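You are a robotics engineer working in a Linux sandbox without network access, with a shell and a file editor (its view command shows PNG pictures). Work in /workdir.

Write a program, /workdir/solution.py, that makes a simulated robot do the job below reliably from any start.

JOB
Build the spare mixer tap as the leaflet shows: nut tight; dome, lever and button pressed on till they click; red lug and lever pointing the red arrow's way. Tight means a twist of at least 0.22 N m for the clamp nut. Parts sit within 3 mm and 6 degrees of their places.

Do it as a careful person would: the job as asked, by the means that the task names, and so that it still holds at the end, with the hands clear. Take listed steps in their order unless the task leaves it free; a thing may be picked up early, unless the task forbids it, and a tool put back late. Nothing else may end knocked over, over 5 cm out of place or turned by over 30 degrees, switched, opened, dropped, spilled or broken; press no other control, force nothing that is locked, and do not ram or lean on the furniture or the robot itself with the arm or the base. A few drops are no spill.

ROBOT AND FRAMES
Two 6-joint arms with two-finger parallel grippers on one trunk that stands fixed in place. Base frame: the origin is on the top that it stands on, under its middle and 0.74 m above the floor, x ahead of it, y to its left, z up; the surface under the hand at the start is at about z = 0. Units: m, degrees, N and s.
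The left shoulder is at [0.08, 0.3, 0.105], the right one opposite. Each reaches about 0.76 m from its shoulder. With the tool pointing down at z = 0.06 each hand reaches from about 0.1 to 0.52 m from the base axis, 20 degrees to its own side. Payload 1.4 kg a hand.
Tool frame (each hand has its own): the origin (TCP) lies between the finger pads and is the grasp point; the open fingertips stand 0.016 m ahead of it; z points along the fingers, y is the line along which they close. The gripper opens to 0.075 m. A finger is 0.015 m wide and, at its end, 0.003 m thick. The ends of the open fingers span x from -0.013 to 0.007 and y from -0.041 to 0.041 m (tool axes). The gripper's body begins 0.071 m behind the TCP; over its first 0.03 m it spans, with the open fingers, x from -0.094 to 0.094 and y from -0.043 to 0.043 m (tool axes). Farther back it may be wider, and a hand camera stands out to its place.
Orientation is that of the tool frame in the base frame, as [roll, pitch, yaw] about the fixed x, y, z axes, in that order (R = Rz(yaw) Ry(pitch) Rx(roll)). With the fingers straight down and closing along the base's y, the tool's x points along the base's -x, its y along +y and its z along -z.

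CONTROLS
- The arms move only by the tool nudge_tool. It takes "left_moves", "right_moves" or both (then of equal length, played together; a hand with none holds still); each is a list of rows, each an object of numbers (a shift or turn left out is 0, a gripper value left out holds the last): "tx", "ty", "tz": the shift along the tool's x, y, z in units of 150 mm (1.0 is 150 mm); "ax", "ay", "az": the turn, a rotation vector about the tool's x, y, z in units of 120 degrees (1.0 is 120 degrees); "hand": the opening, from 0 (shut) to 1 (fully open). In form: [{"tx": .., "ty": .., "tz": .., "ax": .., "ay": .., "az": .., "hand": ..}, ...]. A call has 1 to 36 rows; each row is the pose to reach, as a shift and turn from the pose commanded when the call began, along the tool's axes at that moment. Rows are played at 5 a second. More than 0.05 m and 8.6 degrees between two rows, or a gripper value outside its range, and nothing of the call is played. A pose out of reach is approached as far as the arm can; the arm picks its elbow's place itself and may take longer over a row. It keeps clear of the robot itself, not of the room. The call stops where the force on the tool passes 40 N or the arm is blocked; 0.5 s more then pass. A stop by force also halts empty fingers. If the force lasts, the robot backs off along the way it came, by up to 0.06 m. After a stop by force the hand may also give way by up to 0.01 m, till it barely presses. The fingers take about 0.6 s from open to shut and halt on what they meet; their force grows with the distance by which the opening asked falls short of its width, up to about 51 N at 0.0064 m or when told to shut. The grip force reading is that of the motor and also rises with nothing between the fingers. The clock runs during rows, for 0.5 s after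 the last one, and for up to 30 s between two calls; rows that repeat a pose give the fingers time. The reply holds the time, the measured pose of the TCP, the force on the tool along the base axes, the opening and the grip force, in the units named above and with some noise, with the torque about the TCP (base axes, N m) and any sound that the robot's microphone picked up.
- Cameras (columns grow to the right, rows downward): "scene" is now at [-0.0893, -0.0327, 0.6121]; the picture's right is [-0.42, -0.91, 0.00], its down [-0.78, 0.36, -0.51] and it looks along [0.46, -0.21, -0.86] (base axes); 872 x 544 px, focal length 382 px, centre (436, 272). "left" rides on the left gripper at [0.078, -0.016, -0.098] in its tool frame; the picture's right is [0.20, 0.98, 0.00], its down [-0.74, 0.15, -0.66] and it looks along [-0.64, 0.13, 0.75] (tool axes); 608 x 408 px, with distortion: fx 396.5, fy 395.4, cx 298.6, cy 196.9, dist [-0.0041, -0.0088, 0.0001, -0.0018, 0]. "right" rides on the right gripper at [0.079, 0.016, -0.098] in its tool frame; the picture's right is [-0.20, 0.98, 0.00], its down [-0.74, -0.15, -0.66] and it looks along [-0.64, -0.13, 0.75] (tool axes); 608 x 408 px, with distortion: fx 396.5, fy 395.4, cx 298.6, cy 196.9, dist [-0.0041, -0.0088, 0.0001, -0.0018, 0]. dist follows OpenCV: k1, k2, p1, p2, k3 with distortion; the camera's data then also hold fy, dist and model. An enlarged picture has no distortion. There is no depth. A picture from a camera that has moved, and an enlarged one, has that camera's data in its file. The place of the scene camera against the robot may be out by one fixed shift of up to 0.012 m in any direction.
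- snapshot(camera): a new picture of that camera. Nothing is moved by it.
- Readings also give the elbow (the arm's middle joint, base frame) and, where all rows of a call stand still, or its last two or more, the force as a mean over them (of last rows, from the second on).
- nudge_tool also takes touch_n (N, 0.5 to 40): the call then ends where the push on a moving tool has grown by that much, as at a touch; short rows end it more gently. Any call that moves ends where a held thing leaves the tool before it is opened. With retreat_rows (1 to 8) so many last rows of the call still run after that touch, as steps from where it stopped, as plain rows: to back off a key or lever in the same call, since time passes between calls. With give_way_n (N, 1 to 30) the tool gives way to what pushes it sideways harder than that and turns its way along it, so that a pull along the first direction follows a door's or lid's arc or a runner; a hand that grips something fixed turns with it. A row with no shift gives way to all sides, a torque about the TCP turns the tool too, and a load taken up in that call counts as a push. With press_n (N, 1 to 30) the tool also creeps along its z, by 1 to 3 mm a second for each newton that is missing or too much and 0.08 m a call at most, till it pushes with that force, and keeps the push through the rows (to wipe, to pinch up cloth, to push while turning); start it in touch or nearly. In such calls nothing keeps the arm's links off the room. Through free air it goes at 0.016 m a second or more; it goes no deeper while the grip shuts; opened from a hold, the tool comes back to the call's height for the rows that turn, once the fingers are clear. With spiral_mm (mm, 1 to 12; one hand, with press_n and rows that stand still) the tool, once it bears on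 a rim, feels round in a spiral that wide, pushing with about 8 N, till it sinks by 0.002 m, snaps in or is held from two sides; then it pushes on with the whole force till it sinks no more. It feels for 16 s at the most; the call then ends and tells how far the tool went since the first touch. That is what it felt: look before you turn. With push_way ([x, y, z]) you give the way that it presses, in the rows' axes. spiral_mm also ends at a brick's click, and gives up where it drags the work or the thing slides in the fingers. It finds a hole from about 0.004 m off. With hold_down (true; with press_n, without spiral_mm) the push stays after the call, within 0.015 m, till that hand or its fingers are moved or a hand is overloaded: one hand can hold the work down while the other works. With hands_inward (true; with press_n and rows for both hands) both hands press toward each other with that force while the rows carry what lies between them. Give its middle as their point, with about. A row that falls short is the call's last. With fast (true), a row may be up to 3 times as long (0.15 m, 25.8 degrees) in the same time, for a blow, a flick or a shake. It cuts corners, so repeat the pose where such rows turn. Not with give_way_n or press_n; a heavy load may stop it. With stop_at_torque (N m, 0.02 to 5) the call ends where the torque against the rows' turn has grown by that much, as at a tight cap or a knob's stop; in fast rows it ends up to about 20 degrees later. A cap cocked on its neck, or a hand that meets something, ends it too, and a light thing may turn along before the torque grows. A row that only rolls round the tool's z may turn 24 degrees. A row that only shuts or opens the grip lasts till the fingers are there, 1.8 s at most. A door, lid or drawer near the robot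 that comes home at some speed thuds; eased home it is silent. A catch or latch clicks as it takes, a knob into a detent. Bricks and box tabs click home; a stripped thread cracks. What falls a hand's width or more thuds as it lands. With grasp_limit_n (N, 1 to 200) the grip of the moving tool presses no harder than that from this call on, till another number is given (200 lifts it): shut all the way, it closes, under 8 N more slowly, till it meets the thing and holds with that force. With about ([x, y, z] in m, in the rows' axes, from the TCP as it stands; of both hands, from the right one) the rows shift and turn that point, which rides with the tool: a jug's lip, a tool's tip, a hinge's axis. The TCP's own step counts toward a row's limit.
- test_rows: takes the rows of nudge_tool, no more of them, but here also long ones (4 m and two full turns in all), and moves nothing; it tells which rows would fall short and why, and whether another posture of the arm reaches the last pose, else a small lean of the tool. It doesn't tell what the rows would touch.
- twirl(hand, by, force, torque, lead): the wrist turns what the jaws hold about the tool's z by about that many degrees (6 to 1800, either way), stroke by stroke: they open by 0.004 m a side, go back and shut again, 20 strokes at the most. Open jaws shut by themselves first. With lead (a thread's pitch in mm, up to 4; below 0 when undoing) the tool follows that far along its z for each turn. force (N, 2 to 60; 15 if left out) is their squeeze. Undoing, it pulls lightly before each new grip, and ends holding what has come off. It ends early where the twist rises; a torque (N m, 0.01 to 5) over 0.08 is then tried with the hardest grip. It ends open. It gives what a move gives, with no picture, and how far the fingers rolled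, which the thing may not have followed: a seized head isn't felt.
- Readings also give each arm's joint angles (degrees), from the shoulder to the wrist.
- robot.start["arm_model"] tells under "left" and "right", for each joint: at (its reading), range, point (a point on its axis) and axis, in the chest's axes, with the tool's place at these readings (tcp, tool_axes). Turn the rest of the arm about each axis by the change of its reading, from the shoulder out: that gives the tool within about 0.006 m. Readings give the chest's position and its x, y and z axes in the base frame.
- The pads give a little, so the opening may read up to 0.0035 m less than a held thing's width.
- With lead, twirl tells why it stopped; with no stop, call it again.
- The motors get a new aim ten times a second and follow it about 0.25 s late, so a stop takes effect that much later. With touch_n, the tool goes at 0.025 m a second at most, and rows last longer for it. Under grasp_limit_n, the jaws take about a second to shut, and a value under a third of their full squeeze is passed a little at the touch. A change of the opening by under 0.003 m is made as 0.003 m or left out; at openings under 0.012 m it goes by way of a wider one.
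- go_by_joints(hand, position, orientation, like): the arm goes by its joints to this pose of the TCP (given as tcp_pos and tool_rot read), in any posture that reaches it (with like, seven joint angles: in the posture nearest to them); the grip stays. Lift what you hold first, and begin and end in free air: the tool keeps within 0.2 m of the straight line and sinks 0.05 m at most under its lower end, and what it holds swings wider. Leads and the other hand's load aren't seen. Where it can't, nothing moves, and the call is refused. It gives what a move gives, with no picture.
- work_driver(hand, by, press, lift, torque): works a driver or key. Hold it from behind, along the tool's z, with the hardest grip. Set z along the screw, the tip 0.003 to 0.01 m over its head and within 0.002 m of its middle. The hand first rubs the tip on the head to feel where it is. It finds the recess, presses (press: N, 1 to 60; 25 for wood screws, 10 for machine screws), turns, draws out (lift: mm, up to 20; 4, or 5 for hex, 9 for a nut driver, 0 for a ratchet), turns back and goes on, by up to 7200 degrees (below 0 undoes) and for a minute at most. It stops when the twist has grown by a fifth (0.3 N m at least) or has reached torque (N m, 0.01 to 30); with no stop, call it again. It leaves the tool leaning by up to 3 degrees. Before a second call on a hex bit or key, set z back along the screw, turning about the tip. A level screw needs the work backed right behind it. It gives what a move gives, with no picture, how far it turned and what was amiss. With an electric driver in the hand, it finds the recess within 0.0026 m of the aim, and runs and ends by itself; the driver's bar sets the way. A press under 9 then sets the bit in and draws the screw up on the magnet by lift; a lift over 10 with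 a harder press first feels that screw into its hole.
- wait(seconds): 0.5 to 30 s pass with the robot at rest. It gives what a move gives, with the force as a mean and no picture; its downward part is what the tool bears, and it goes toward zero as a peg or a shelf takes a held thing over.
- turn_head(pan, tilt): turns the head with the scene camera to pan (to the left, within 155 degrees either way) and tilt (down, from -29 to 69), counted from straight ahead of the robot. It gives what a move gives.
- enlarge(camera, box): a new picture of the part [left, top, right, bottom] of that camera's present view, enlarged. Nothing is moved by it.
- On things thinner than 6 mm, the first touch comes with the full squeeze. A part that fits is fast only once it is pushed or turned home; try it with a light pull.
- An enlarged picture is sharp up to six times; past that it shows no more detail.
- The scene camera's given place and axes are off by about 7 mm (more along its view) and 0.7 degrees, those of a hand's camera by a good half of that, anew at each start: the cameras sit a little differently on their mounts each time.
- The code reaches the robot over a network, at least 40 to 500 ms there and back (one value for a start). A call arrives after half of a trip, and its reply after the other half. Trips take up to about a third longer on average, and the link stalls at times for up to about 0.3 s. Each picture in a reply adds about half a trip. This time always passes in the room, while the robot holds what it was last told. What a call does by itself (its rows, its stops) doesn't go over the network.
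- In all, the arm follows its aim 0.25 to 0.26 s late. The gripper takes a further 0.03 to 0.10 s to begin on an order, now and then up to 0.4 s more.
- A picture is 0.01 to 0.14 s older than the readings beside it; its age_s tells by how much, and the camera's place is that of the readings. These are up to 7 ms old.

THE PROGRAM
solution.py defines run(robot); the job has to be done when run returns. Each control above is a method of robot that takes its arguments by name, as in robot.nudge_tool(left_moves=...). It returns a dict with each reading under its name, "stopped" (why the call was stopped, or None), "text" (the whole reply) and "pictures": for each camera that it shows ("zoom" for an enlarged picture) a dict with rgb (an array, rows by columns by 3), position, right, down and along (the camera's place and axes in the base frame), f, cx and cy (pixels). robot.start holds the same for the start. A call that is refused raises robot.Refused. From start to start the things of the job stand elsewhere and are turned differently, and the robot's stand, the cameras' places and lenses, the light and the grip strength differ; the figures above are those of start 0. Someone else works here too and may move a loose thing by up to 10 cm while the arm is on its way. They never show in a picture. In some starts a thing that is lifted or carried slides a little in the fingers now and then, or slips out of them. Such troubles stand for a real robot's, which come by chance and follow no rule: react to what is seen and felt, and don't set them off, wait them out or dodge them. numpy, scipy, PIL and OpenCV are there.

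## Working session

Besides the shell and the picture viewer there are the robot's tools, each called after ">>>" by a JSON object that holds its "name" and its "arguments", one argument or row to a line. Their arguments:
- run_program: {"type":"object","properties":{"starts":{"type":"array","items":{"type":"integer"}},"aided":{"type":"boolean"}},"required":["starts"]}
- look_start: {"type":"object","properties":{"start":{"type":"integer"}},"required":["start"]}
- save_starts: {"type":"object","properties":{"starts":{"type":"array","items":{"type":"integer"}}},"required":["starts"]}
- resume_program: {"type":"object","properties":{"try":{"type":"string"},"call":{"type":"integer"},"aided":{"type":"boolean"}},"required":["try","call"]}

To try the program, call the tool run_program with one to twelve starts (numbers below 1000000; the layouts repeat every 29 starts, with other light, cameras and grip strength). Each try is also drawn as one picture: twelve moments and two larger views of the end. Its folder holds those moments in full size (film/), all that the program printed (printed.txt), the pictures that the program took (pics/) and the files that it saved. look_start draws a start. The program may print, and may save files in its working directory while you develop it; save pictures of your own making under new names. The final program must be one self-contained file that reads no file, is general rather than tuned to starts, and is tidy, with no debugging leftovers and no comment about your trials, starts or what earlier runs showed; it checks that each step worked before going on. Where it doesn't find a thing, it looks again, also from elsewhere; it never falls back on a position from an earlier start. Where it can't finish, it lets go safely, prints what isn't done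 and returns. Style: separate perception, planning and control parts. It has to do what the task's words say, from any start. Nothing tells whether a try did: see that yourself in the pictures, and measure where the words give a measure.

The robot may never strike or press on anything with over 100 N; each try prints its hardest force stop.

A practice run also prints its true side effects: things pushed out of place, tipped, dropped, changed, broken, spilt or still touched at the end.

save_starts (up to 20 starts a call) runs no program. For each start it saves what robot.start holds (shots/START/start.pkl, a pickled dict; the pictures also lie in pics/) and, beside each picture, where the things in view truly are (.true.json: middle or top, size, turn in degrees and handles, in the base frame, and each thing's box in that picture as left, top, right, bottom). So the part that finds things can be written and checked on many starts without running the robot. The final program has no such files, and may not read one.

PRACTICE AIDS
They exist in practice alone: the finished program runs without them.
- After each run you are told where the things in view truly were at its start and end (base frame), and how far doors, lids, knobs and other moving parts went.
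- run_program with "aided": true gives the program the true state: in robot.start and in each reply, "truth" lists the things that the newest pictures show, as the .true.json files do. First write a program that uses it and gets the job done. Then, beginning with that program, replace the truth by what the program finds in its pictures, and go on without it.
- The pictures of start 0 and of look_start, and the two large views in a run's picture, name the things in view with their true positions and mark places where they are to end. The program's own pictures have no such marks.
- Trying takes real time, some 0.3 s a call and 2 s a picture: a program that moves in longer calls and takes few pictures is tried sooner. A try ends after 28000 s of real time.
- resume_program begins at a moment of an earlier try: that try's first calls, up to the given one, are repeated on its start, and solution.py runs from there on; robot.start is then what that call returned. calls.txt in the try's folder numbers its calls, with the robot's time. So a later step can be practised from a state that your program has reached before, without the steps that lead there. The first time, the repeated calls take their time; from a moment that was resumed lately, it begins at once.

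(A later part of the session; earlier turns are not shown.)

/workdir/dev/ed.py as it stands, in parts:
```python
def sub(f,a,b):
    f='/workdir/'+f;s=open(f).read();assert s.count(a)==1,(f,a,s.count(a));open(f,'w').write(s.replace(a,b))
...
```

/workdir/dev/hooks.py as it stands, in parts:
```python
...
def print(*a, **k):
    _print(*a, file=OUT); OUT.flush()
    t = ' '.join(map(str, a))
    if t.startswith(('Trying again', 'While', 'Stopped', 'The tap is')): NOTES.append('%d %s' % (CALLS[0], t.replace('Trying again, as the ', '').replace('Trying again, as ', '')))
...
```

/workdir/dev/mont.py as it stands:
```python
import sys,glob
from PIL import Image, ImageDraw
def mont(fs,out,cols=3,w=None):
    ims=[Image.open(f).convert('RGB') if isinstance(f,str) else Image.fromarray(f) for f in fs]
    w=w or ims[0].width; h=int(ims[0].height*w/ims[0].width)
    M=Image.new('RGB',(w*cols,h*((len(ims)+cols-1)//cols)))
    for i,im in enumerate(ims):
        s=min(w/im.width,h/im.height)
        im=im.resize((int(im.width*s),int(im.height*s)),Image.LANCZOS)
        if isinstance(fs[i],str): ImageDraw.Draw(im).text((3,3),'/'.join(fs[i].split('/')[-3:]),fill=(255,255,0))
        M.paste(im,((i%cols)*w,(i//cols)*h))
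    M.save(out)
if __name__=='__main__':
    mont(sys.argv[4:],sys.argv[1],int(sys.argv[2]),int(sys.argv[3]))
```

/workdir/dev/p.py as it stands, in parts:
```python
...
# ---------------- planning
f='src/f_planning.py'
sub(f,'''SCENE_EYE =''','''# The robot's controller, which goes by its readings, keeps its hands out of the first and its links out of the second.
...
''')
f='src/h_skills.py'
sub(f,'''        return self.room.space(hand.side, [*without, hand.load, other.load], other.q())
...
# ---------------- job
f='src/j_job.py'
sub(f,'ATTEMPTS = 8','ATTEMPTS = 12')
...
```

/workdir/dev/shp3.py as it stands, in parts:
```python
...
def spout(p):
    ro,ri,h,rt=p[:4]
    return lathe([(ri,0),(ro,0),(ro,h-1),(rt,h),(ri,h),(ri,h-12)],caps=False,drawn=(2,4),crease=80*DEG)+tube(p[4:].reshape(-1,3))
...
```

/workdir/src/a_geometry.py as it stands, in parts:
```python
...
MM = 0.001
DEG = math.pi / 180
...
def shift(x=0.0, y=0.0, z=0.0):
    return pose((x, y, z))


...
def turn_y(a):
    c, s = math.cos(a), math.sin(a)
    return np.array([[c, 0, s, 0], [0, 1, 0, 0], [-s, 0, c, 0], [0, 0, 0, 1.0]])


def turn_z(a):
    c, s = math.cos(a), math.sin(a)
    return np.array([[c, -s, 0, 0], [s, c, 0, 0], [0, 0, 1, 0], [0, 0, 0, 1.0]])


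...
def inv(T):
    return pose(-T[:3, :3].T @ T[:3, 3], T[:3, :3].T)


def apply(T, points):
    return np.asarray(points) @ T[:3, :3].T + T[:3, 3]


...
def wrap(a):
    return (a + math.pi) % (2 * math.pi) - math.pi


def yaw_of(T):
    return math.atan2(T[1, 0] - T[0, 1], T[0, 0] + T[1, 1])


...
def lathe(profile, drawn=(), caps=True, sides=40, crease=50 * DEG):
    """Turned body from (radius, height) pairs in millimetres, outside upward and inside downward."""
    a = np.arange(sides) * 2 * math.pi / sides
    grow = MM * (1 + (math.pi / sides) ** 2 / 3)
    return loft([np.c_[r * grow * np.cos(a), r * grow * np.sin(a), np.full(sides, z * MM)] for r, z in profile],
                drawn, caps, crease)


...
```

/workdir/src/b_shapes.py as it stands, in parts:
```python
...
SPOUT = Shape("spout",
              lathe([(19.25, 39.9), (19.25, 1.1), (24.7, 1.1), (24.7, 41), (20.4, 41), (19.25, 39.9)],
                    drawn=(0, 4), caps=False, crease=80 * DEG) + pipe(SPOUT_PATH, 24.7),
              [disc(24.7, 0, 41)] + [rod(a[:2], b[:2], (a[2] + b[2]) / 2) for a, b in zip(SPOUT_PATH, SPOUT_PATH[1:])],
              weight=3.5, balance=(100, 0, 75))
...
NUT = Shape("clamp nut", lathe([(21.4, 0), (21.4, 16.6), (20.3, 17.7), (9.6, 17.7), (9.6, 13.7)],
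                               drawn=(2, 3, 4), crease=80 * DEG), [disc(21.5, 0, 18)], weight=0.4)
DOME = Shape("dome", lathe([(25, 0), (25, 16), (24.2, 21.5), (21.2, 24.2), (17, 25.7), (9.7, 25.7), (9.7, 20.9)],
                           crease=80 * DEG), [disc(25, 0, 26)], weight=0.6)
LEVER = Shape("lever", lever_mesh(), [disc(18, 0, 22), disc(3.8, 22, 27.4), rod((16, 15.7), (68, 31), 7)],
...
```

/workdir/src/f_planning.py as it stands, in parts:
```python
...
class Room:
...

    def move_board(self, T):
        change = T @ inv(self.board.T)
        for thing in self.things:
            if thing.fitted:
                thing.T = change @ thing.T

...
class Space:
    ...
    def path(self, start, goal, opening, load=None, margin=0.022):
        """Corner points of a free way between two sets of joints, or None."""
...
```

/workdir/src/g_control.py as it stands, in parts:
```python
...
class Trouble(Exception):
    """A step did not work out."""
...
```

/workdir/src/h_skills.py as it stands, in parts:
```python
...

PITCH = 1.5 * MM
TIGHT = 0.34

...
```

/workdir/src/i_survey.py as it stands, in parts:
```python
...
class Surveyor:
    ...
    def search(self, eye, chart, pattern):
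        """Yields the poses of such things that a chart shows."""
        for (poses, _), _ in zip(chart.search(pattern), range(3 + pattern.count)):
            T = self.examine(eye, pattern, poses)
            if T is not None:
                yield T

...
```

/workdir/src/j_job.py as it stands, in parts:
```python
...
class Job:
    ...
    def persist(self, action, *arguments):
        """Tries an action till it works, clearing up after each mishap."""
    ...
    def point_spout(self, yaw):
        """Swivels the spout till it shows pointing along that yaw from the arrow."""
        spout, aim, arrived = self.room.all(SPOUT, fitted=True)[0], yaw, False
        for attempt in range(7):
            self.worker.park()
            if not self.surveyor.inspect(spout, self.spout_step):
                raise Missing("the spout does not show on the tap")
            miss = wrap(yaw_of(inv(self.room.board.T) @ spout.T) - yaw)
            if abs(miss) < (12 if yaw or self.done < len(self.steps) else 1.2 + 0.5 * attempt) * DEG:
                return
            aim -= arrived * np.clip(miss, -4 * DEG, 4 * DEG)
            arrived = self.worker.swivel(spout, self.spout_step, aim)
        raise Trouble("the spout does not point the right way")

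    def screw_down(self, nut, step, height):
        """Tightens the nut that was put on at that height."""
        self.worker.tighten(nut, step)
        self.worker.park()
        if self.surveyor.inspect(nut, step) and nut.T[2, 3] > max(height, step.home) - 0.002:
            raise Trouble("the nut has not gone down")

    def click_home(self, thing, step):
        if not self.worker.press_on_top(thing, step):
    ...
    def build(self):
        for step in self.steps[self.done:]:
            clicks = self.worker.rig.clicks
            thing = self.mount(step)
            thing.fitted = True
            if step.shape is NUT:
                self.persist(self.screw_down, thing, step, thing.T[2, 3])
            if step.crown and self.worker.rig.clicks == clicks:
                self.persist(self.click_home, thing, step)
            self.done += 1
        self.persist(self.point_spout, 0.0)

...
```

```bash
cd /workdir; python - <<'E'
import re,glob,numpy as np
from scipy.spatial.transform import Rotation as R
v=[]
for f in glob.glob('runs/020_*/out.txt'):
    for l in open(f):
        m=re.search(r'ontap spout (\S+) \d+ \[(.*)\]',l)
        if m and float(m[1])>.5:
            x=np.array(m[2].split(),float);e=R.from_rotvec(x[3:],degrees=True).as_euler('ZYX',degrees=True)
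            p=R.from_euler('z',-e[0],degrees=True).apply(x[:3]);v.append([*p,e[1],e[2]])
v=np.array(v);print(len(v),np.median(v,0).round(2),v.std(0).round(2))
E
cat src/i_survey.py
```

```text
54 [-9.000e-02  0.000e+00  6.471e+01  1.120e+00  6.000e-02] [0.16 0.22 0.62 0.44 0.29]


# ======================================================================================
# PERCEPTION: keeping the room up to date
# ======================================================================================

AHEAD = (-10, 57)
LOOKS = (AHEAD, (-48, 55), (30, 55))
FIXTURES = (LEAFLET, STAND, REST)


class Surveyor:
    """Finds the things on the mat and measures those on the tap, while the arms are parked."""

    def __init__(self, worker):
        self.worker, self.room, self.head = worker, worker.room, worker.head
        self.mat_points, self.unseen, self.forgotten = np.zeros((0, 2)), None, []

    def face_board(self):
        if self.head.angles != AHEAD:
            self.head.turn(*AHEAD)

    def lacking(self):
        """The patterns of the things whose places are not known."""
        return [pattern for pattern in PATTERNS if sum(t.shape is pattern.shape for t in self.room.things) < pattern.count]

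    def lacks_parts(self):
        return any(pattern.shape not in FIXTURES for pattern in self.lacking())

    def lying(self):
        """The things that are neither fitted nor held."""
        return [thing for thing in self.room.things
                if not thing.fitted and all(thing is not hand.load for hand in self.worker.hands.values())]

    def forget(self, thing):
        self.room.things.remove(thing)
        self.forgotten.append(thing)

    def chart(self, view):
        """Sorts a view into paints, leaving out the robot and what lies beyond the mat."""
        chart, hands = Chart(view), self.worker.hands.values()
        if self.room.board is None or self.head.angles not in self.head.errors:
            self.mat_points = np.vstack([self.mat_points, chart.mat_points()])
            if len(self.mat_points) < 8:
                raise Missing("the mat does not show")
            self.room.set_mat(mat_borders(self.mat_points))
        chart.hide_robot(ROBOT_SOLIDS + [solid for hand in hands for solid in self.room.arm_solids(hand.side, hand.q())])
        chart.hide_beyond(self.room.mat)
        for hand in hands:
            chart.hide(fingers_at(hand.opening()), hand.tool())
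            if hand.load is not None:
                chart.hide(hand.load.shape.mesh, hand.part())
        return chart

    def examine(self, eye, pattern, poses):
        """Looks closely at a place where a thing may lie; gives its pose if it does."""
        shape, room = pattern.shape, self.room
        view = eye.picture(np.vstack([apply(T, shape.skin) + 0.015 * way for T in poses for way in CORNERS]))
        back = inv(view.T)
        supports = [stand.solids()[0] for stand in room.all(STAND)] if shape is SPOUT else \
            [solid for rest in room.all(REST) for solid in rest.solids()]
        others = [thing for thing in room.things if thing is not room.board or shape is not BOARD]
        T, fit = identify(view, pattern, poses, [(thing.shape.mesh, back @ thing.T) for thing in others], supports)
        return T if fit.support > pattern.least and fit.count > 40 else None

    def search(self, eye, chart, pattern):
        """Yields the poses of such things that a chart shows."""
        for (poses, _), _ in zip(chart.search(pattern), range(3 + pattern.count)):
            T = self.examine(eye, pattern, poses)
            if T is not None:
                yield T

    def find_board(self):
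        """Finds the board for the first time; that sight of it levels the base frame."""
        for angles in LOOKS:
            for T in self.search(self.head, self.chart(self.head.turn(*angles)), BOARD_PATTERN):
                self.room.board = Thing(BOARD, T, fitted=True)
                self.room.things.append(self.room.board)
                return self.look(angles)
        raise Missing("the board was not found")

    def check_board(self):
        """Makes sure that the board stands where it stood, or finds where it has been pushed."""
        view, known = self.look(AHEAD), self.room.board.T
        T = self.examine(self.head, BOARD_PATTERN, [known])
        if T is None:
            rough, _ = locate(view, self.room.tap_mesh(), known, [0.1, 0.1, 0.002, 0.01, 0.01, 0.2], [], 0.12,
                              np.arange(-4, 5) * 0.08)
            T = self.examine(self.head, BOARD_PATTERN, [rough])
        if T is None:
            raise Missing("the board is not where it was")
        T = min((T, T @ turn_z(math.pi)), key=lambda T: norm(offset(known, T)[3:]))
        if norm(offset(known, T) * (1, 1, 1, 0, 0, 0.1)) > 0.002:
            self.room.move_board(T)

    def look(self, angles):
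        """The whole view at this pan and tilt, where the camera's error is measured on the board once."""
        view = self.head.turn(*angles)
        if angles not in self.head.errors:
            self.chart(view)
            close = self.head.picture(apply(self.room.board.T, BOARD.skin))
            seen, fit = sight_board(close, self.room.board, [], False)
            error = inv(close.told) @ (self.room.board.T @ inv(seen) if fit.support > 0.5 else close.T)
            self.head.errors[angles] = error
            view.T = self.head.camera()
        return view

    def in_view(self, chart, thing):
        points = apply(thing.T, thing.shape.skin)
        shown = chart.shows(points)
        for other in self.room.things:
            if other is not thing:
                shown &= ~other.shape.mesh.hides(apply(inv(other.T), chart.view.T[:3, 3]), apply(inv(other.T), points))
        return shown.mean() > 0.7

    def take_in(self, eye, view, doubted=None):
        """Forgets what is no longer where a view should show it, and adds what it shows of the lacking things."""
        chart = self.chart(view)
        for thing in self.lying():
            if eye is self.head and not self.room.on_tap(thing.T) and self.in_view(chart, thing) \
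                    and (thing.shape is doubted or chart.match(PATTERN_OF[thing.shape], thing.T) < 0.58):
                self.forget(thing)
        for thing in self.room.things:
            if thing.shape not in (STAND, REST):
                chart.hide(thing.shape.mesh, thing.T)
        for pattern in self.lacking():
            for T in self.search(eye, chart, pattern):
                self.room.things.append(Thing(pattern.shape, T))
                if pattern.shape not in (STAND, REST):
                    chart.hide(pattern.shape.mesh, T)
                if pattern not in self.lacking():
                    break
        around = np.array([(0, 0, 0), (1, 0, 0), (-1, 0, 0), (0, 1, 0), (0, -1, 0)]) * 0.012
        self.unseen = self.unseen[~np.all([chart.shows(self.unseen + way) for way in around], axis=0)]

    def survey(self, step=None):
        """Brings the room up to date with the scene camera; the parts for this step are found anew."""
        if self.room.board is None:
            self.find_board()
        else:
            self.check_board()
        for thing in self.lying():
            if thing.lost or (step and self.room.on_tap(thing.T) and not self.inspect(thing, step)):
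                self.forget(thing)
        self.unseen = self.room.mat_cells()
        for angles in LOOKS:
            self.take_in(self.head, self.look(angles), step.shape if step and angles == AHEAD else None)
            if not self.lacking():
                break
        self.face_board()
        for old in [thing for thing in self.forgotten if step and thing.shape is step.shape][-1:]:
            thing = Thing(old.shape, old.T)
            if PATTERN_OF[old.shape] in self.lacking() and self.inspect(thing, step, 0.6):
                self.room.things.append(thing)

    def search_by_hand(self):
        """Looks with the hands' cameras where the scene camera cannot, first near the last known places."""
        for seed in range(14):
            cells = self.unseen[distance(self.room.solids(), self.unseen) > 0.008]
            if not self.lacks_parts() or not len(cells):
                break
            weights = sum((20 * (np.linalg.norm(cells[:, :2] - old.middle()[:2], axis=1) < 0.13)
                           for old in self.forgotten[-2:]), np.ones(len(cells)))
            gain, q, hand = max(((*next_search_view(self.room.space(hand.side), cells, weights, seed), hand)
                                 for hand in self.worker.hands.values() if hand.load is None), key=lambda plan: plan[0])
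            if gain == 0:
                break
            self.worker.park(but=hand)
            self.worker.travel(hand, q, FULL_OPENING)
            self.take_in(hand, hand.picture())
        self.worker.park()

    def inspect(self, thing, step, least=0.4):
        """Measures a part on the tap and puts its pose right; tells whether it is there at all."""
        board, shape = self.room.board.T, step.shape
        self.face_board()
        yaw = yaw_of(inv(board) @ thing.T)
        yaw = step.yaws[np.abs(wrap(step.yaws - yaw)).argmin()] if step.keyed else yaw
        rises = np.arange(-0.004 * (shape is NUT), min(step.entry - step.home, 0.03) + 0.002, 0.004)
        homes = [shift(z=step.home + rise) @ turn_z(yaw) for rise in rises]
        if shape is SPOUT:
            homes += [homes[0] @ turn_z(aside * DEG) for aside in (-12, -9, -6, -3, 3, 6, 9, 12)]
        view = self.head.picture(np.vstack([apply(board @ T, shape.skin) + 0.012 * way
                                            for T in homes for way in CORNERS]))
        swing = {SPOUT: 0.15, CARTRIDGE: 0.06, LEVER: 0.06, GASKET: 0.02, PLATE: 0.02}.get(shape, 1e-4)
        T, fit = locate_on_tap(view, board, self.room.tap_mesh([thing]), shape, homes, swing, [])
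        if fit.support > least:
            thing.T = board @ T
        return fit.support > least
```

```bash
cd /workdir; cat src/e_finding.py
```

```text
# ======================================================================================
# PERCEPTION: finding things on the mat by their colours
# ======================================================================================

# Warmth (log red over blue) and greenness of each paint against the mat under the same light, and their spreads.
PAINTS = {"mat": (0, 0, 0.16, 0.055), "grey": (0.08, -0.16, 0.15, 0.055), "wood": (0.62, -0.1, 0.2, 0.07),
          "brass": (1.0, 0.1, 0.28, 0.09), "red": (1.15, -0.6, 0.4, 0.22), "blue": (-0.65, -0.16, 0.25, 0.1)}
CELL, TABLE_CORNER, TABLE_CELLS = 0.003, np.array([-0.3, -1.0]), (420, 668)
CORNERS = np.vstack([np.eye(3), -np.eye(3)])


def lattice(xs, ys, z):
    return np.array([(x, y, z) for x in xs for y in ys], float)


def circle(radius, z, count=10):
    a = np.arange(count) * 2 * math.pi / count
    return np.c_[radius * np.cos(a), radius * np.sin(a), np.full(count, z)]


def rim(x0, x1, half_width, z):
    """Points along the four sides of a rectangle."""
    along, across = np.linspace(x0, x1, 6)[1:-1], np.linspace(-half_width, half_width, 6)[1:-1]
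    return np.vstack([lattice(along, (-half_width, half_width), z), lattice((x0, x1), across, z)])


class Pattern:
    """How a thing is told from the mat. Each form is an attitude in which it may lie, with the paints at groups of
    points (millimetres) on it and round it; period is the yaw in degrees over which they differ. Its edges, or a
    red mark, then have to tell between as many yaws as it has fronts; least is the share of them that must show."""

    def __init__(self, shape, forms, period=1, fronts=1, mark=None, count=1, least=0.45):
        self.shape, self.forms, self.count, self.least = shape, forms, count, least
        self.round, pitch = period == fronts == 1, 7.5 if shape.radius > 0.1 else 15
        self.yaws = np.arange(0, period, pitch) * DEG
        self.turns = np.array([0, -0.4, 0.4] if period > 1 else [0]) * pitch * DEG
        self.fronts = [pose(shape.middle) @ turn_z(k * 2 * math.pi / fronts) @ pose(-shape.middle) for k in range(fronts)]
        self.mark = None if mark is None else np.array(mark, float) * MM


def form(on, around, attitude=np.eye(4)):
    return attitude, *([(paint, np.array(points, float) * MM) for paint, points in groups] for groups in (on, around))


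def plate_forms(paint, top):
    return [form([(paint, lattice((-17, 17), (-108, -75, -42, 42, 75, 108), top))],
                 [("not grey", lattice((-40, 40), (-90, -30, 30, 90), top)),
                  ("not grey", lattice((-10, 10), (-138, 138), top))], shift(z=height * MM)) for height in (14, 0)]


def spout_form(height, roll, pitch):
    attitude = shift(z=height * MM) @ turn_x(roll * DEG) @ turn_y(pitch * DEG)
    path, level = np.array(SPOUT_PATH), attitude[:2, :3]
    x, z = (np.interp(np.arange(0.8, 8, 0.6) ** 1.6 / 8 ** 0.6, np.arange(len(path)), c) for c in path.T[:2])
    along = np.c_[x, 0 * x, z]
    ahead = unit(level @ (along[5] - along[0])) @ level
    aside = np.cross(attitude[2, :3], ahead)
    hub = [(0, 0, 21) + 46 * (ahead * math.cos(a) + aside * math.sin(a)) for a in np.arange(90, 271, 45) * DEG]
    return form([("grey", along), ("grey", np.vstack([circle(22, z, 6) for z in (10, 34)]))],
                [("not grey", np.vstack([along[:8] + 30 * aside, along[:8] - 30 * aside])),
                 ("not grey", np.vstack([hub, along[-3] + 42 * ahead]))], attitude)


BOARD_PATTERN = Pattern(BOARD, [form([("light", lattice((-66, -35, 35, 66), (-135, -70, 70, 135), DECK)),
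                                      ("brass", [(0, 0, z) for z in (50, 62, 80, 90)])],
                                     [("not grey", rim(-94, 94, 164, DECK))])], 180, fronts=2, mark=(60, 0, DECK + 0.3))
PATTERNS = [
    Pattern(LEAFLET, [form([("grey", lattice((-88 + 0.58 * z,), (-195, -100, 0, 100, 195), z + 8)) for z in (3, 45)],
                           [("mat", lattice((-110,), (-190, -100, 0, 100, 190), 0)),
                            *(("mat", lattice((-90, -70, -50), (side * 228,), 12)) for side in (-1, 1))])], 360),
    Pattern(STAND, [form([("wood", lattice((-26, 30, 80, 130, 184), (-26, 0, 26), 14))],
                         [("not wood", rim(-48, 206, 50, 14))])], 180, fronts=2),
    Pattern(REST, [form([("wood", lattice((-80, -10, 0, 10, 80), (-62, 62), 12)),
                         ("wood", lattice((0,), (-40, -20, 0, 20, 40), 5))],
                        [("not wood", lattice((-100, -12, 12, 100), (-88, 88), 12))])], 180, least=0.27),
    Pattern(PLATE, plate_forms("light", 11), 180),
    Pattern(GASKET, plate_forms("dark", 4), 180),
    Pattern(SPOUT, [spout_form(*lie) for lie in ((14, 0, 0), (18, 0, 17), (12.3, 0, 30), (20, 45, 30), (20, -45, 30),
                                                 (25, 92, 30), (25, -92, 30))], 360),
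    Pattern(NUT, [form([("brass", circle(16, 16))], [("not brass", circle(34, 10))])]),
    Pattern(CARTRIDGE, [form([("blue", np.vstack([circle(7, 9, 5), circle(11, 22, 5)]))], [("not blue", circle(30, 12))])],
            fronts=12, mark=(15.8, 0, 21.1)),
    Pattern(BUTTON, [form([("red", circle(4, 8, 5))], [("mat", circle(20, 5))])]),
    Pattern(LEVER, [form([("grey", circle(11, 20, 8)), ("grey", [(x, 0, 12 + 0.3 * x) for x in (28, 38, 48, 58)])],
                         [("not grey", circle(32, 12)[2:9]), ("not grey", lattice((42, 58), (-20, 20), 26))])], 360),
    Pattern(DOME, [form([("grey", np.vstack([circle(17, 24), circle(20, 12)]))], [("not grey", circle(40, 13))])]),
    Pattern(RING, [form([("light", circle(21.5, 6, 14))], [("mat", circle(6, 4, 4)), ("mat", circle(34, 4, 14))])], count=2)]
PATTERN_OF = {pattern.shape: pattern for pattern in PATTERNS}


def likeness(form_, T, sample):
    """How well the paints suit a form at pose T, from 0 to 1; sample gives a paint's likelihood at a point."""
    return math.prod((sum(sample(paint, p) for p in apply(T, points)) / len(points) + 0.03) ** (0.5 / len(groups))
                     for groups in form_[1:] for paint, points in groups)


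def tints(rgb):
    """Brightness, warmth and greenness of colours, as logarithms."""
    r, g, b = np.moveaxis(np.log(rgb.astype(np.float32) + 8), -1, 0)
    return np.stack([(r + g + b) / 3, r - b, g - (r + b) / 2], -1)


def redness(view, mesh, T, point):
    """Whether a point of a thing shows red (1) or not (-1); 0 where the thing itself hides it."""
    uv = view.project(apply(T, point))
    if not view.inside(uv) or mesh.hides(apply(inv(T), view.T[:3, 3]), point[None])[0]:
        return 0
    return 1 if tints(cv2.getRectSubPix(view.rgb, (5, 5), tuple(map(float, uv))))[..., 2].mean() < -0.2 else -1


class Chart:
    """A view sorted into paints, and which of its pixels are taken up by what is known already."""

    def __init__(self, view):
        self.view = view
        tint = tints(cv2.GaussianBlur(view.rgb.astype(np.float32), (0, 0), 0.6))
        green = cv2.erode(((tint[..., 2] > 0.1) & (np.abs(tint[..., 1] - 0.08) < 0.42)).astype(np.float32), None)
        small = cv2.resize(np.dstack([tint * green[..., None], green]), None, fx=0.25, fy=0.25,
                           interpolation=cv2.INTER_AREA)
        mat = cv2.resize(sum(weight * cv2.GaussianBlur(small, (0, 0), blur) for blur, weight in
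                             ((2, 1), (6, 0.1), (20, 0.01), (60, 0.001))), (view.width, view.height))
        mat = mat[..., :3] / (mat[..., 3:] + 1e-12)
        bright, warm, greenness = np.moveaxis(tint - mat, -1, 0)
        vivid = 0.18 / np.clip(mat[..., 2], 0.12, 0.24)
        odds = {name: np.exp(-0.5 * (((warm * vivid - w) / dw) ** 2 + ((greenness * vivid - g) / dg) ** 2))
                for name, (w, g, dw, dg) in PAINTS.items()}
        total = sum(odds.values()) + 0.004
        self.paints = {name: value / total for name, value in odds.items()}
        self.paints["light"] = self.paints["grey"] * np.clip(0.5 + 3 * (bright - 0.05), 0, 1)
        self.paints["dark"] = self.paints["grey"] - self.paints["light"]
        self.ground = view.on_plane(np.dstack(np.mgrid[:view.height, :view.width][::-1]), 0)[..., :2]
        self.hidden = np.linalg.norm(self.ground, axis=2) > 2.5

    def cover(self, outlines):
        """Mask of the convex hulls of sets of points."""
        mask = np.zeros(self.hidden.shape, np.uint8)
        for points in outlines:
            points = apply(inv(self.view.T), points)
            if points[:, 2].min() > 0.015:
                cv2.fillConvexPoly(mask, cv2.convexHull(np.round(self.view.pixels(points)).astype(np.int32)), 1)
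        return mask

    def hide(self, mesh, T):
        faces = apply(T, mesh.vertices)[mesh.faces[mesh.facing(apply(inv(T), self.view.T[:3, 3]))]]
        self.hidden |= cv2.dilate(self.cover(faces), None) > 0

    def hide_robot(self, solids):
        """Hides the large patches within the rough outline of the robot, but not small things beside it."""
        rough = self.cover(map(skin_of, solids))
        _, patches, sizes, _ = cv2.connectedComponentsWithStats(rough & (self.paints["mat"] < 0.5), connectivity=4)
        self.hidden |= (patches > 0) & (sizes[patches, cv2.CC_STAT_AREA] > (0.09 * self.view.focal[0]) ** 2)

    def hide_beyond(self, borders):
        self.hidden |= (self.ground @ borders[:, :2].T + borders[:, 2] > -0.01).any(2)

    def shows(self, points):
        """Which of the points are in plain view."""
        points = apply(inv(self.view.T), points)
        uv = self.view.pixels(points)
        seen = self.view.inside(uv) & (points[:, 2] > 0.02)
        seen[seen] = self.hidden[tuple(np.round(uv[seen]).astype(int).T[::-1])] == 0
        return seen

    @staticmethod
    def unknown(paint):
        """What counts for a paint where it cannot be seen."""
        return 0.55 if paint.startswith(("not", "mat")) else 0.3

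    def image(self, paint):
        """How likely a paint is at each pixel."""
        name = paint.removeprefix("not ")
        return np.where(self.hidden, self.unknown(paint), self.paints[name] if name == paint else 1 - self.paints[name])

    def layer(self, paint, height):
        """The same for each cell of the table, at that height."""
        back, (fx, fy), (cx, cy) = inv(self.view.T), self.view.focal, self.view.centre
        plane = np.c_[back[:3, 0] * CELL, back[:3, 1] * CELL, apply(back, np.r_[TABLE_CORNER, height])]
        return cv2.warpPerspective(self.image(paint).astype(np.float32),
                                   np.array([[fx, 0, cx], [0, fy, cy], [0, 0, 1]]) @ plane, TABLE_CELLS,
                                   flags=cv2.INTER_LINEAR | cv2.WARP_INVERSE_MAP, borderValue=self.unknown(paint))

    def match(self, pattern, T):
        """How well the paints suit the thing at this pose."""
        image = functools.cache(self.image)

        def sample(paint, point):
            uv = self.view.project(point)
            return image(paint)[round(uv[1]), round(uv[0])] if self.view.inside(uv) else self.unknown(paint)

        return max(likeness(form_, T, sample) for form_ in pattern.forms)

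    def mat_points(self):
        """Points on the borders of the mat as far as it shows."""
        green = cv2.morphologyEx((self.layer("mat", 0) > 0.7).astype(np.uint8), cv2.MORPH_OPEN, np.ones((7, 7)))
        patches = [c[:, 0] for c in cv2.findContours(green, cv2.RETR_EXTERNAL, cv2.CHAIN_APPROX_SIMPLE)[0]
                   if cv2.contourArea(c) * CELL ** 2 > 0.004]
        return np.vstack([np.zeros((0, 2)), *patches]) * CELL + TABLE_CORNER

    def search(self, pattern):
        """Yields, the likeliest place first, the poses in which the thing may lie there."""
        (width, height), pad, scores, yaws = TABLE_CELLS, 110, [], []

        @functools.cache
        def layer(paint, level):
            return np.pad(self.layer(paint, level * 0.004), pad)

        def sample(paint, point):
            x, y = pad + np.round(point[:2] / CELL).astype(int)
            return layer(paint, round(point[2] / 0.004))[y:y + height, x:x + width]

        def centred(T):
            return shift(*-apply(T, pattern.shape.middle)[:2]) @ T

        for form_ in pattern.forms:
            maps = np.array([likeness(form_, centred(turn_z(yaw) @ form_[0]), sample) for yaw in pattern.yaws])
            scores.append(maps.max(0))
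            yaws.append(maps.argmax(0))
        scores = np.array(scores)
        while scores.max() > 0.62:
            _, row, column = np.unravel_index(scores.argmax(), scores.shape)
            near = np.hypot(*np.ogrid[-row:height - row, -column:width - column]) * CELL < 0.012 + pattern.shape.radius / 3
            poses = []
            for score, yaw, form_ in zip(scores * near, yaws, pattern.forms):
                row, column = np.unravel_index(score.argmax(), score.shape)
                if score.max() > scores.max() - 0.12:
                    poses.append(shift(*TABLE_CORNER + (column * CELL, row * CELL))
                                 @ centred(turn_z(pattern.yaws[yaw[row, column]]) @ form_[0]))
            yield poses, scores.max()
            scores[:, near] = 0


def best_front(view, pattern, poses, spread, blockers, reach):
    """Fits a thing from each of these poses, turned to each of its fronts; gives the best pose and its fit."""
    found, mesh = [], pattern.shape.mesh
    for T in poses:
        for front in pattern.fronts:
            T_fit, fit = locate(view, mesh, T @ front, spread, blockers, reach, pattern.turns)
            red = 0 if pattern.mark is None else redness(view, mesh, T_fit, pattern.mark)
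            found.append((fit.count * fit.support * 1.3 ** red, T_fit, fit))
    return max(found, key=lambda entry: entry[0])[1:]


def identify(view, pattern, poses, blockers, supports):
    """The best of these poses for a thing after fitting it to the edges of a close view, and the fit."""
    shape = pattern.shape
    reach, tilt = min(0.02, 0.006 + shape.radius / 12), 0.12 if shape is SPOUT else 0.015
    spread = [reach, reach, 0.008, tilt, tilt, 1e-4 if pattern.round else 0.01 / shape.radius]
    T, fit = best_front(view, pattern, poses, spread, blockers, reach)
    ray = unit(apply(T, shape.middle) - view.T[:3, 3])
    if shape is SPOUT:
        for _ in range(4):
            points = apply(T, shape.mesh.vertices)
            T = pose(ray * min(points[:, 2].min(), distance(supports, points).min()) / -ray[2]) @ T
        return T, fit
    levels = [pose(T[:3, 3] + ray * (form_[0][2, 3] - T[2, 3]) / ray[2]) @ turn_z(yaw_of(T)) for form_ in pattern.forms]
    return next((T for T in levels if distance(supports, apply(T, shape.skin)).min() < 0.008), levels[-1]), fit


def mat_borders(points):
    """The rectangle round points of the mat, as four (outward x, outward y, minus distance from the origin)."""
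    corners = cv2.boxPoints(cv2.minAreaRect(points.astype(np.float32))).astype(float)
    outward = unit((corners + np.roll(corners, 1, axis=0)) / 2 - corners.mean(0))
    return np.c_[outward, -(outward * corners).sum(1)]
```

```bash
cd /workdir; python - <<'E'
import sys;sys.path.insert(0,'dev')
from ed import *
sub('src/b_shapes.py','''lathe([(25, 0), (25, 16), (24.2, 21.5), (21.2, 24.2), (17, 25.7), (9.7, 25.7), (9.7, 20.9)],
                           crease=80 * DEG)''','''lathe([(24.8, 0), (25.25, 0.7), (25.25, 14.7), (24.8, 20.2), (21.1, 23.9), (16.9, 25.1), (9.9, 25.1),
                            (9.9, 20.3)], crease=80 * DEG)''')
sub('src/f_planning.py','''    def move_board(self, T):''','''    def seat(self, thing, height):
        """Notes a part as fitted at that height on the tap; the spout hangs a little in its bearing."""
        yaw = yaw_of(inv(self.board.T) @ thing.T) if thing.shape is SPOUT else 0.0
        thing.T = self.board.T @ shift(z=height) @ turn_z(yaw) @ turn_y(1.1 * DEG * (thing.shape is SPOUT))
        thing.fitted = True

    def move_board(self, T):''')
sub('src/j_job.py','''            thing.fitted = True
            if step.shape is NUT:
                self.persist(self.screw_down, thing, step, thing.T[2, 3])
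''','''            height = thing.T[2, 3]
            self.room.seat(thing, step.home)
            if step.shape is NUT:
                self.persist(self.screw_down, thing, step, height)
''')
sub('src/j_job.py','''            raise Trouble("the nut has not gone down")
''','''            raise Trouble("the nut has not gone down")
        self.room.seat(nut, step.home - THREAD_RUN)
''')
sub('src/j_job.py','''            miss = wrap(yaw_of(inv(self.room.board.T) @ spout.T) - yaw)
''','''            self.room.seat(spout, self.spout_step.home)
            miss = wrap(yaw_of(inv(self.room.board.T) @ spout.T) - yaw)
''')
sub('src/h_skills.py','''PITCH = 1.5 * MM
''','''PITCH, THREAD_RUN = 1.5 * MM, 4 * MM
''')
sub('src/i_survey.py','np.arange(-0.004 * (shape is NUT),','np.arange(-THREAD_RUN * (shape is NUT),')
E
cat dev/slips.py; grep -H "slipped" runs/0{1,2}*/out.txt | cut -c1-120; grep -H -i "thud\|moved\|slid" runs/020*/out.txt | cut -c1-200 | head; cat runs/020_start29/printed.txt | tail -5 | cut -c1-600; ls runs/020_start29 | grep -v fit_
```

```text
from lib import *
for run in sys.argv[1:]:
    L=log(run)
    for k,e in enumerate(L):
        if e['r'].get('stopped') and 'left the tool' in str(e['r']['stopped']):
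            side='left' if 'left hand' in e['r']['stopped'] else 'right'
            for x in L[k-3:k+1]:
                if side+'_tcp_pos' in x['r']:print(run,x['n'],x['r']['time_s'],len(x['args'].get(side+'_moves',[])),x['r'][side+'_tcp_pos'],x['r'][side+'_opening'],x['r'][side+'_gripper_force'],str(x['r']['stopped'])[:20])
            nxt=[x for x in L[k:] if x['r'].get('truth')][0]
            W=[x for x in L[k:] if 'world' in x][0]['world']
            print('   ',[(t['name'],t['centre'],t['yaw'],t['tilt']) for t in things(nxt['r']) if t['name'] in TRUE_SHAPES and (t['tilt']>3 or 'deck' in t['name'])])
runs/017_start0/out.txt:the spout slipped out of the fingers; trying again
runs/020_start29/out.txt:Trying again, as the spout slipped out of the fingers.
runs/020_start39/out.txt:Trying again, as the deck plate slipped out of the fingers.
runs/020_start41/out.txt:Trying again, as the gasket slipped out of the fingers.
runs/020_start39/out.txt:Trying again, as the lever did not slide on.
runs/020_start40/out.txt:Trying again, as the lever did not slide on.
runs/020_start40/out.txt:Trying again, as the lever did not slide on.
runs/020_start40/out.txt:    home = self.worker.slide_on(hand, step, self.worker.hover(hand, step, step.snug or attempt > 1))
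runs/020_start55/out.txt:    home = self.worker.slide_on(hand, step, self.worker.hover(hand, step, step.snug or attempt > 1))
done 3 134 feel bear True | 145 spout is not where it was. | 166 spout slipped out of the fingers. | 244 spout was not found. | 308 spout is not where it was. | 357 spout cannot be taken where it lies. | 360 spout cannot be taken where it lies. | 363 spout cannot be taken where it lies. | 366 spout cannot be taken where it lies. | 369 spout cannot be taken where it lies. | 372 spout cannot be taken where it lies. | 375 spout cannot be taken where it lies. | 378 spout cannot be taken where it lies. | 38
calls.txt
film
film.png
log.pkl
out.txt
pics
printed.txt
solution.py
state_066_gasket.pkl
state_090_deck_plate.pkl
state_114_bearing_ring.pkl
state_143_spout.pkl
```

```bash
cd /workdir; for f in runs/017_*/out.txt runs/020_*/out.txt; do echo "$f: $(grep -E "Trying again|trying again|While" $f | sed 's/Trying again, as //; s/; trying again//' | cut -c1-48 | uniq -c | awk '{$1=$1};1' | head -6 | tr '\n' '|')"; done | sed 's/runs\///; s/\/out.txt//'; sed -n '/^== .*spout/,$p' runs/020_start29/out.txt | head -60 | cut -c1-190
```

```text
017_start0: 1 the bearing ring did not slide on|1 the spout slipped out of the fingers|7 the spout is not where it was|1 the spout could not be fitted|
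017_start1: 8 the gasket cannot be fitted as it is held|1 the gasket could not be fitted|
017_start10: 8 the gasket cannot be fitted as it is held|1 the gasket could not be fitted|
017_start11: 1 the gasket did not slide on|1 the cartridge is not where it was|1 the fingers did not close on the part|1 the nut has not gone down|8 the lever did not slide on|1 the lever could not be fitted|
017_start2: 4 the left arm was stopped: out of reach|1 the button cannot be fitted as it is held|
017_start3: 1 the gasket did not slide on|1 the spout did not slide on|1 the bearing ring and the tap do not show togethe|1 the bearing ring could not be lined up|4 the bearing ring and the tap do not show togethe|2 the bearing ring cannot be fitted as it is held|
017_start4: 3 the gasket did not slide on|8 the spout is not where it was|1 the spout could not be fitted|
017_start5: 1 the lever is not where it was|2 the button cannot be fitted as it is held|
017_start6: 6 the right arm was stopped: out of reach|2 the lever did not slide on|
017_start7: 1 the spout did not slide on|1 the spout cannot be fitted as it is held|1 the cartridge is not where it was|1 the lever did not slide on|
017_start8: 1 the left arm was stopped: out of reach|6 the right arm was stopped: out of reach|1 the spout does not point the right way|
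017_start9: 6 the gasket did not slide on|
020_start29: 1 the spout is not where it was.|1 the spout slipped out of the fingers.|1 the spout was not found.|1 the spout is not where it was.|8 the spout cannot be taken where it lies.|
020_start33: 
020_start35: 1 the lever could not be lined up.|
020_start37: 
020_start39: 1 the deck plate slipped out of the fingers.|5 the deck plate is not where it was.|1 the deck plate and the tap do not show together.|1 the deck plate cannot be fitted as it is held.|1 the spout could not be lined up.|1 the lever did not slide on.|
020_start40: 4 the clamp nut does not sit right.|2 the lever did not slide on.|
020_start41: 1 the gasket slipped out of the fingers.|
020_start42: 12 the spout cannot be taken where it lies.|
020_start45: 1 the bearing ring is not where it was.|
020_start48: 1 the deck plate cannot be fitted as it is held.|
020_start51: 
020_start55: 1 the left arm was stopped: out of reach.|3 the lever was not found.|
== [143 256s] spout [ 376.22 -546.31   12.02] right 1.0 24 None
   [144 262s] travel miss [ 1.06 -0.44  2.44 -0.33 -0.55 -0.15] F [-0.7  2.   0.5] M [-0.04  0.01  0.01] op 42.9 0.0
[145 262s] front spout 0.38 35 [ 382.97 -545.29   12.77] -65 29 [ 6.75  1.02  0.76 -1.58 -0.89 -1.97]
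Trying again, as the spout is not where it was.
   [147 267s] travel miss [ 0.63 -0.53 -0.12 -0.15 -0.05  0.09] F [-0.7  0.1  0.3] M [-0.01  0.01  0.03] op 42.9 0.0
[149 267s] front board 0.95 482 [ 319.02 -178.55   -0.06] -178 0 [ 0.05 -0.09 -0.06 -0.   -0.02 -0.  ]
   forget spout [ 376.22 -546.31   12.02]
   forget bearing ring [ 242.84 -693.47    0.  ]
[151 267s] front spout 0.80 235 [ 371.06 -539.83   18.05] -63 31 [-5.36  9.1   5.75  0.98 -0.31 -3.64]
== survey [157 280s] lack ['bearing ring'] 267
== [157 280s] spout [ 376.23 -546.36   11.94] right 1.1 30 None
   [158 286s] travel miss [-0.03 -0.81  3.57 -0.43 -0.07  0.27] F [-1.   2.4  0. ] M [-0.02 -0.01  0.  ] op 42.9 0.1
[159 286s] front spout 0.75 65 [ 376.25 -546.48   13.03] -65 29 [ 0.02 -0.11  1.09 -1.97 -0.42 -1.53]
   [161 289s] settled miss [ 0.71  0.37  0.94 -0.05  0.26 -0.32] F [ 0.4  0.2 -0.4] M [ 0.   -0.01 -0.01] op 42.9 0.1
   [163 292s] settled miss [ 0.1   0.97  0.34 -0.14  0.22 -0.21] F [-0.7  0.7  0.1] M [ 0.04 -0.02 -0.03] op 42.9 0.0
   [164 293s] fingers miss [ 0.94  1.05  1.34  0.11 -0.31 -0.08] F [-0.3 -1.6  0. ] M [ 0.14 -0.01 -0.06] op 24.7 51.4
  [166 297.6] stopped in row 6 (right hand): the held thing left the tool; the commanded pose is now the measured one stopped in row 6 (right hand): the held thing left the tool; the command
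Trying again, as the spout slipped out of the fingers.
   [168 300s] fingers miss [ 0.   -0.3   0.6  -0.08 -0.06  0.  ] F [-0.4  0.5 -0.2] M [-0.03  0.02 -0.02] op 16.0 0.1
   [170 306s] travel miss [-0.99  0.86  0.06 -0.2   0.08  0.08] F [0.5 1.4 1.9] M [0.   0.05 0.02] op 16.0 0.0
[172 306s] front board 0.96 487 [ 318.98 -178.49    0.03] -178 0 [ 0.01 -0.04  0.03  0.   -0.02  0.  ]
   forget spout [ 419.2  -434.87  117.66]
[174 306s] front spout 0.36 89 [ 504.11 -440.44   28.97] -15 93 [16.26 -2.01  3.97  1.51 -1.01 -1.8 ]
[175 306s] front spout 0.41 101 [ 504.98 -440.95   29.19] -16 93 [-6.87 12.48  4.19  1.59 -0.32 -1.78]
[176 306s] front spout 0.21 58 [ 530.22 -489.77   16.6 ] 143 1 [ 13.69 -14.72   2.6   -1.04  -0.1    0.69]
[177 306s] front spout 0.27 74 [ 553.05 -536.42   15.75] -37 34 [ 6.48 -5.44  3.45 -1.61  5.98  1.82]
[180 317s] front spout 0.32 75 [ 580.17 -561.73    8.28] 147 1 [-8.44 -5.81 -5.72  1.15 -0.31 -3.36]
[181 317s] front spout 0.28 90 [ 576.93 -558.01   13.24] 130 18 [-3.23  2.14 -4.76  3.7  -4.4  -3.79]
[182 317s] front spout 0.22 59 [ 524.27 -477.88    9.15] 142 3 [-13.25  12.16  -4.85  -1.71   2.14  -0.78]
[183 317s] front spout 0.31 84 [ 556.22 -535.4    14.15] -38 35 [ 9.65 -4.42  1.85 -0.38  5.7   0.77]
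[186 327s] front spout 0.42 64 [ 508.12 -488.46   21.08] 147 93 [-10.78   2.22  -3.92  -1.11   0.82   3.33]
[187 327s] front spout 0.28 30 [ 118.53 -307.61   25.95] -27 89 [-6.4  -2.9   0.95 -2.66  0.87  1.05]
[188 327s] front spout 0.24 39 [ 123.63 -339.74   17.87] 124 19 [-9.97 -0.82 -0.13 -3.47  2.98  3.09]
[191 336s] ontap spout 0.24 65 [  0.01  -0.05  63.34  -0.75  -0.02 133.87]
   truth swivel spout [0.546, -0.521, 0.03] -54.0 94 [-0.012, 0.071]
== survey [191 336s] lack ['spout', 'bearing ring'] 238
   [192 343s] travel miss [ 1.41  0.14 -2.04 -0.18 -0.18  0.22] F [ 0.5 -1.  -0.7] M [0.   0.04 0.  ] op 74.9 0.0
[194 343s] front bearing ring 0.17 62 [ 629.56 -540.7     6.41] 0 0 [-0.44 -2.7   6.41 -0.07 -0.33  0.  ]
[195 343s] front bearing ring 0.23 82 [ 626.53 -561.07    6.17] -0 0 [-0.47  0.93  6.17  0.26 -0.31 -0.  ]
   [196 352s] travel miss [ 0.99 -1.05 -0.06 -0.04 -0.16 -0.07] F [0.6 0.  0.2] M [-0.01  0.04 -0.02] op 74.9 0.0
   [198 358s] travel miss [ 1.08 -0.55  0.85 -0.42  0.2   0.28] F [ 0.7 -0.6  0. ] M [ 0.   -0.02 -0.05] op 74.9 0.1
   [200 366s] travel miss [-1.05  0.46  0.27  0.09  0.08 -0.25] F [-0.8  0.3  0. ] M [ 0.02  0.   -0.01] op 74.9 0.0
   [202 372s] travel miss [-0.5   0.01 -0.46  0.02 -0.04 -0.09] F [-0.2  1.1 -1.5] M [-0.03  0.01 -0.01] op 74.9 0.1
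   [204 381s] travel miss [-0.31  1.03  0.76 -0.13  0.17  0.05] F [-0.7  0.   0. ] M [-0.02  0.02 -0.02] op 74.9 0.1
[206 381s] front spout 0.17 38 [ 566.48 -496.7    14.83] 155 16 [ 0.82  7.27 -3.17  2.26  0.64 -1.85]
[207 381s] front bearing ring 0.08 32 [ 561.34 -457.51   -1.03] 0 1 [ 0.34 -6.51 -1.03 -0.22  0.5   0.  ]
   [208 389s] travel miss [ 1.59 -1.75  1.18 -0.11 -0.41 -0.04] F [-4.2  1.5 -1.8] M [-0.06 -0.06  0.01] op 74.9 0.0
[210 389s] front spout 0.07 12 [596.93 106.03  18.5 ] -98 17 [ 4.98  5.66  0.5  -0.29 -0.05 -0.47]
[211 389s] front spout 0.06 12 [615.26 218.96  28.83] -134 92 [ 8.   -8.36  3.83  0.29  0.76  2.53]
[212 389s] front spout 0.08 23 [591.62  22.27  17.94] -99 2 [13.68  0.14  3.94 -1.26  1.07 -1.78]
[213 389s] front spout 0.22 36 [ 603.02 -219.96   -3.79] 103 30 [  2.81 -18.38 -16.09  -0.54   1.93  -2.72]
[214 389s] front bearing ring 0.02 7 [588.93  96.91  -1.37] 0 0 [ 3.93 -1.09 -1.37 -0.08 -0.17  0.  ]
   [215 400s] travel miss [-0.96  0.66 -2.23  0.06  0.54 -0.01] F [ 0.  -0.6  1. ] M [ 0.01  0.02 -0.03] op 74.9 0.0
   [218 411s] travel miss [-0.84  0.4   0.76  0.01 -0.09  0.24] F [ 0.8 -0.1 -0.6] M [ 0.02  0.   -0.03] op 74.9 0.1
   [220 419s] travel miss [-0.78 -1.13 -0.62 -0.05  0.02 -0.2 ] F [0.3 0.5 0.2] M [0.04 0.   0.01] op 74.9 0.0
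   [221 424s] travel miss [ 0.8   0.32 -0.72  0.15 -0.23  0.06] F [ 0.3 -0.1  0.5] M [ 0.   -0.03  0.03] op 74.9 0.2
[223 424s] front spout 0.29 65 [ 571.87 -539.09    1.22] 130 31 [ -0.49  22.27 -11.08   1.74  -3.02  -4.  ]
[224 424s] front spout 0.28 61 [ 527.91 -487.74   12.26] 135 17 [10.76  3.41 -5.74  4.33 -3.54  0.94]
[225 424s] front spout 0.36 87 [ 492.42 -453.67    6.36] -42 17 [ -7.42  11.17 -11.64  -0.62   0.64   3.15]
[226 424s] front spout 0.19 48 [ 616.3  -583.32   14.89] 119 55 [-5.29 -2.18 -5.11  4.88 -2.28 -0.84]
```

```bash
cd /workdir/dev; cat show.py; python show.py /tmp/m.png 3 600 020_start29:145,151,159,175,186,225
```

```text
"""show.py out cols width run:name ... ; name = call number (fit picture if there is one, else raw with r prefix)"""
import sys,glob,cv2
from mont import mont
ims=[]
for a in sys.argv[4:]:
    run,ns=a.split(':')
    for n in ns.split(','):
        d=glob.glob(f'/workdir/runs/{run}')[0]
        f=sorted(glob.glob(f'{d}/pics/{int(n[1:])+1:03d}_*.png')) if n[0]=='r' else sorted(glob.glob(f'{d}/film/*'))[int(n[1:]):] if n[0]=='f' else sorted(glob.glob(f'{d}/fit_{n.zfill(3)}*'))
        ims.append(cv2.imread(f[0])[:,:,::-1].copy())
mont(ims,sys.argv[1],int(sys.argv[2]),int(sys.argv[3]))
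```

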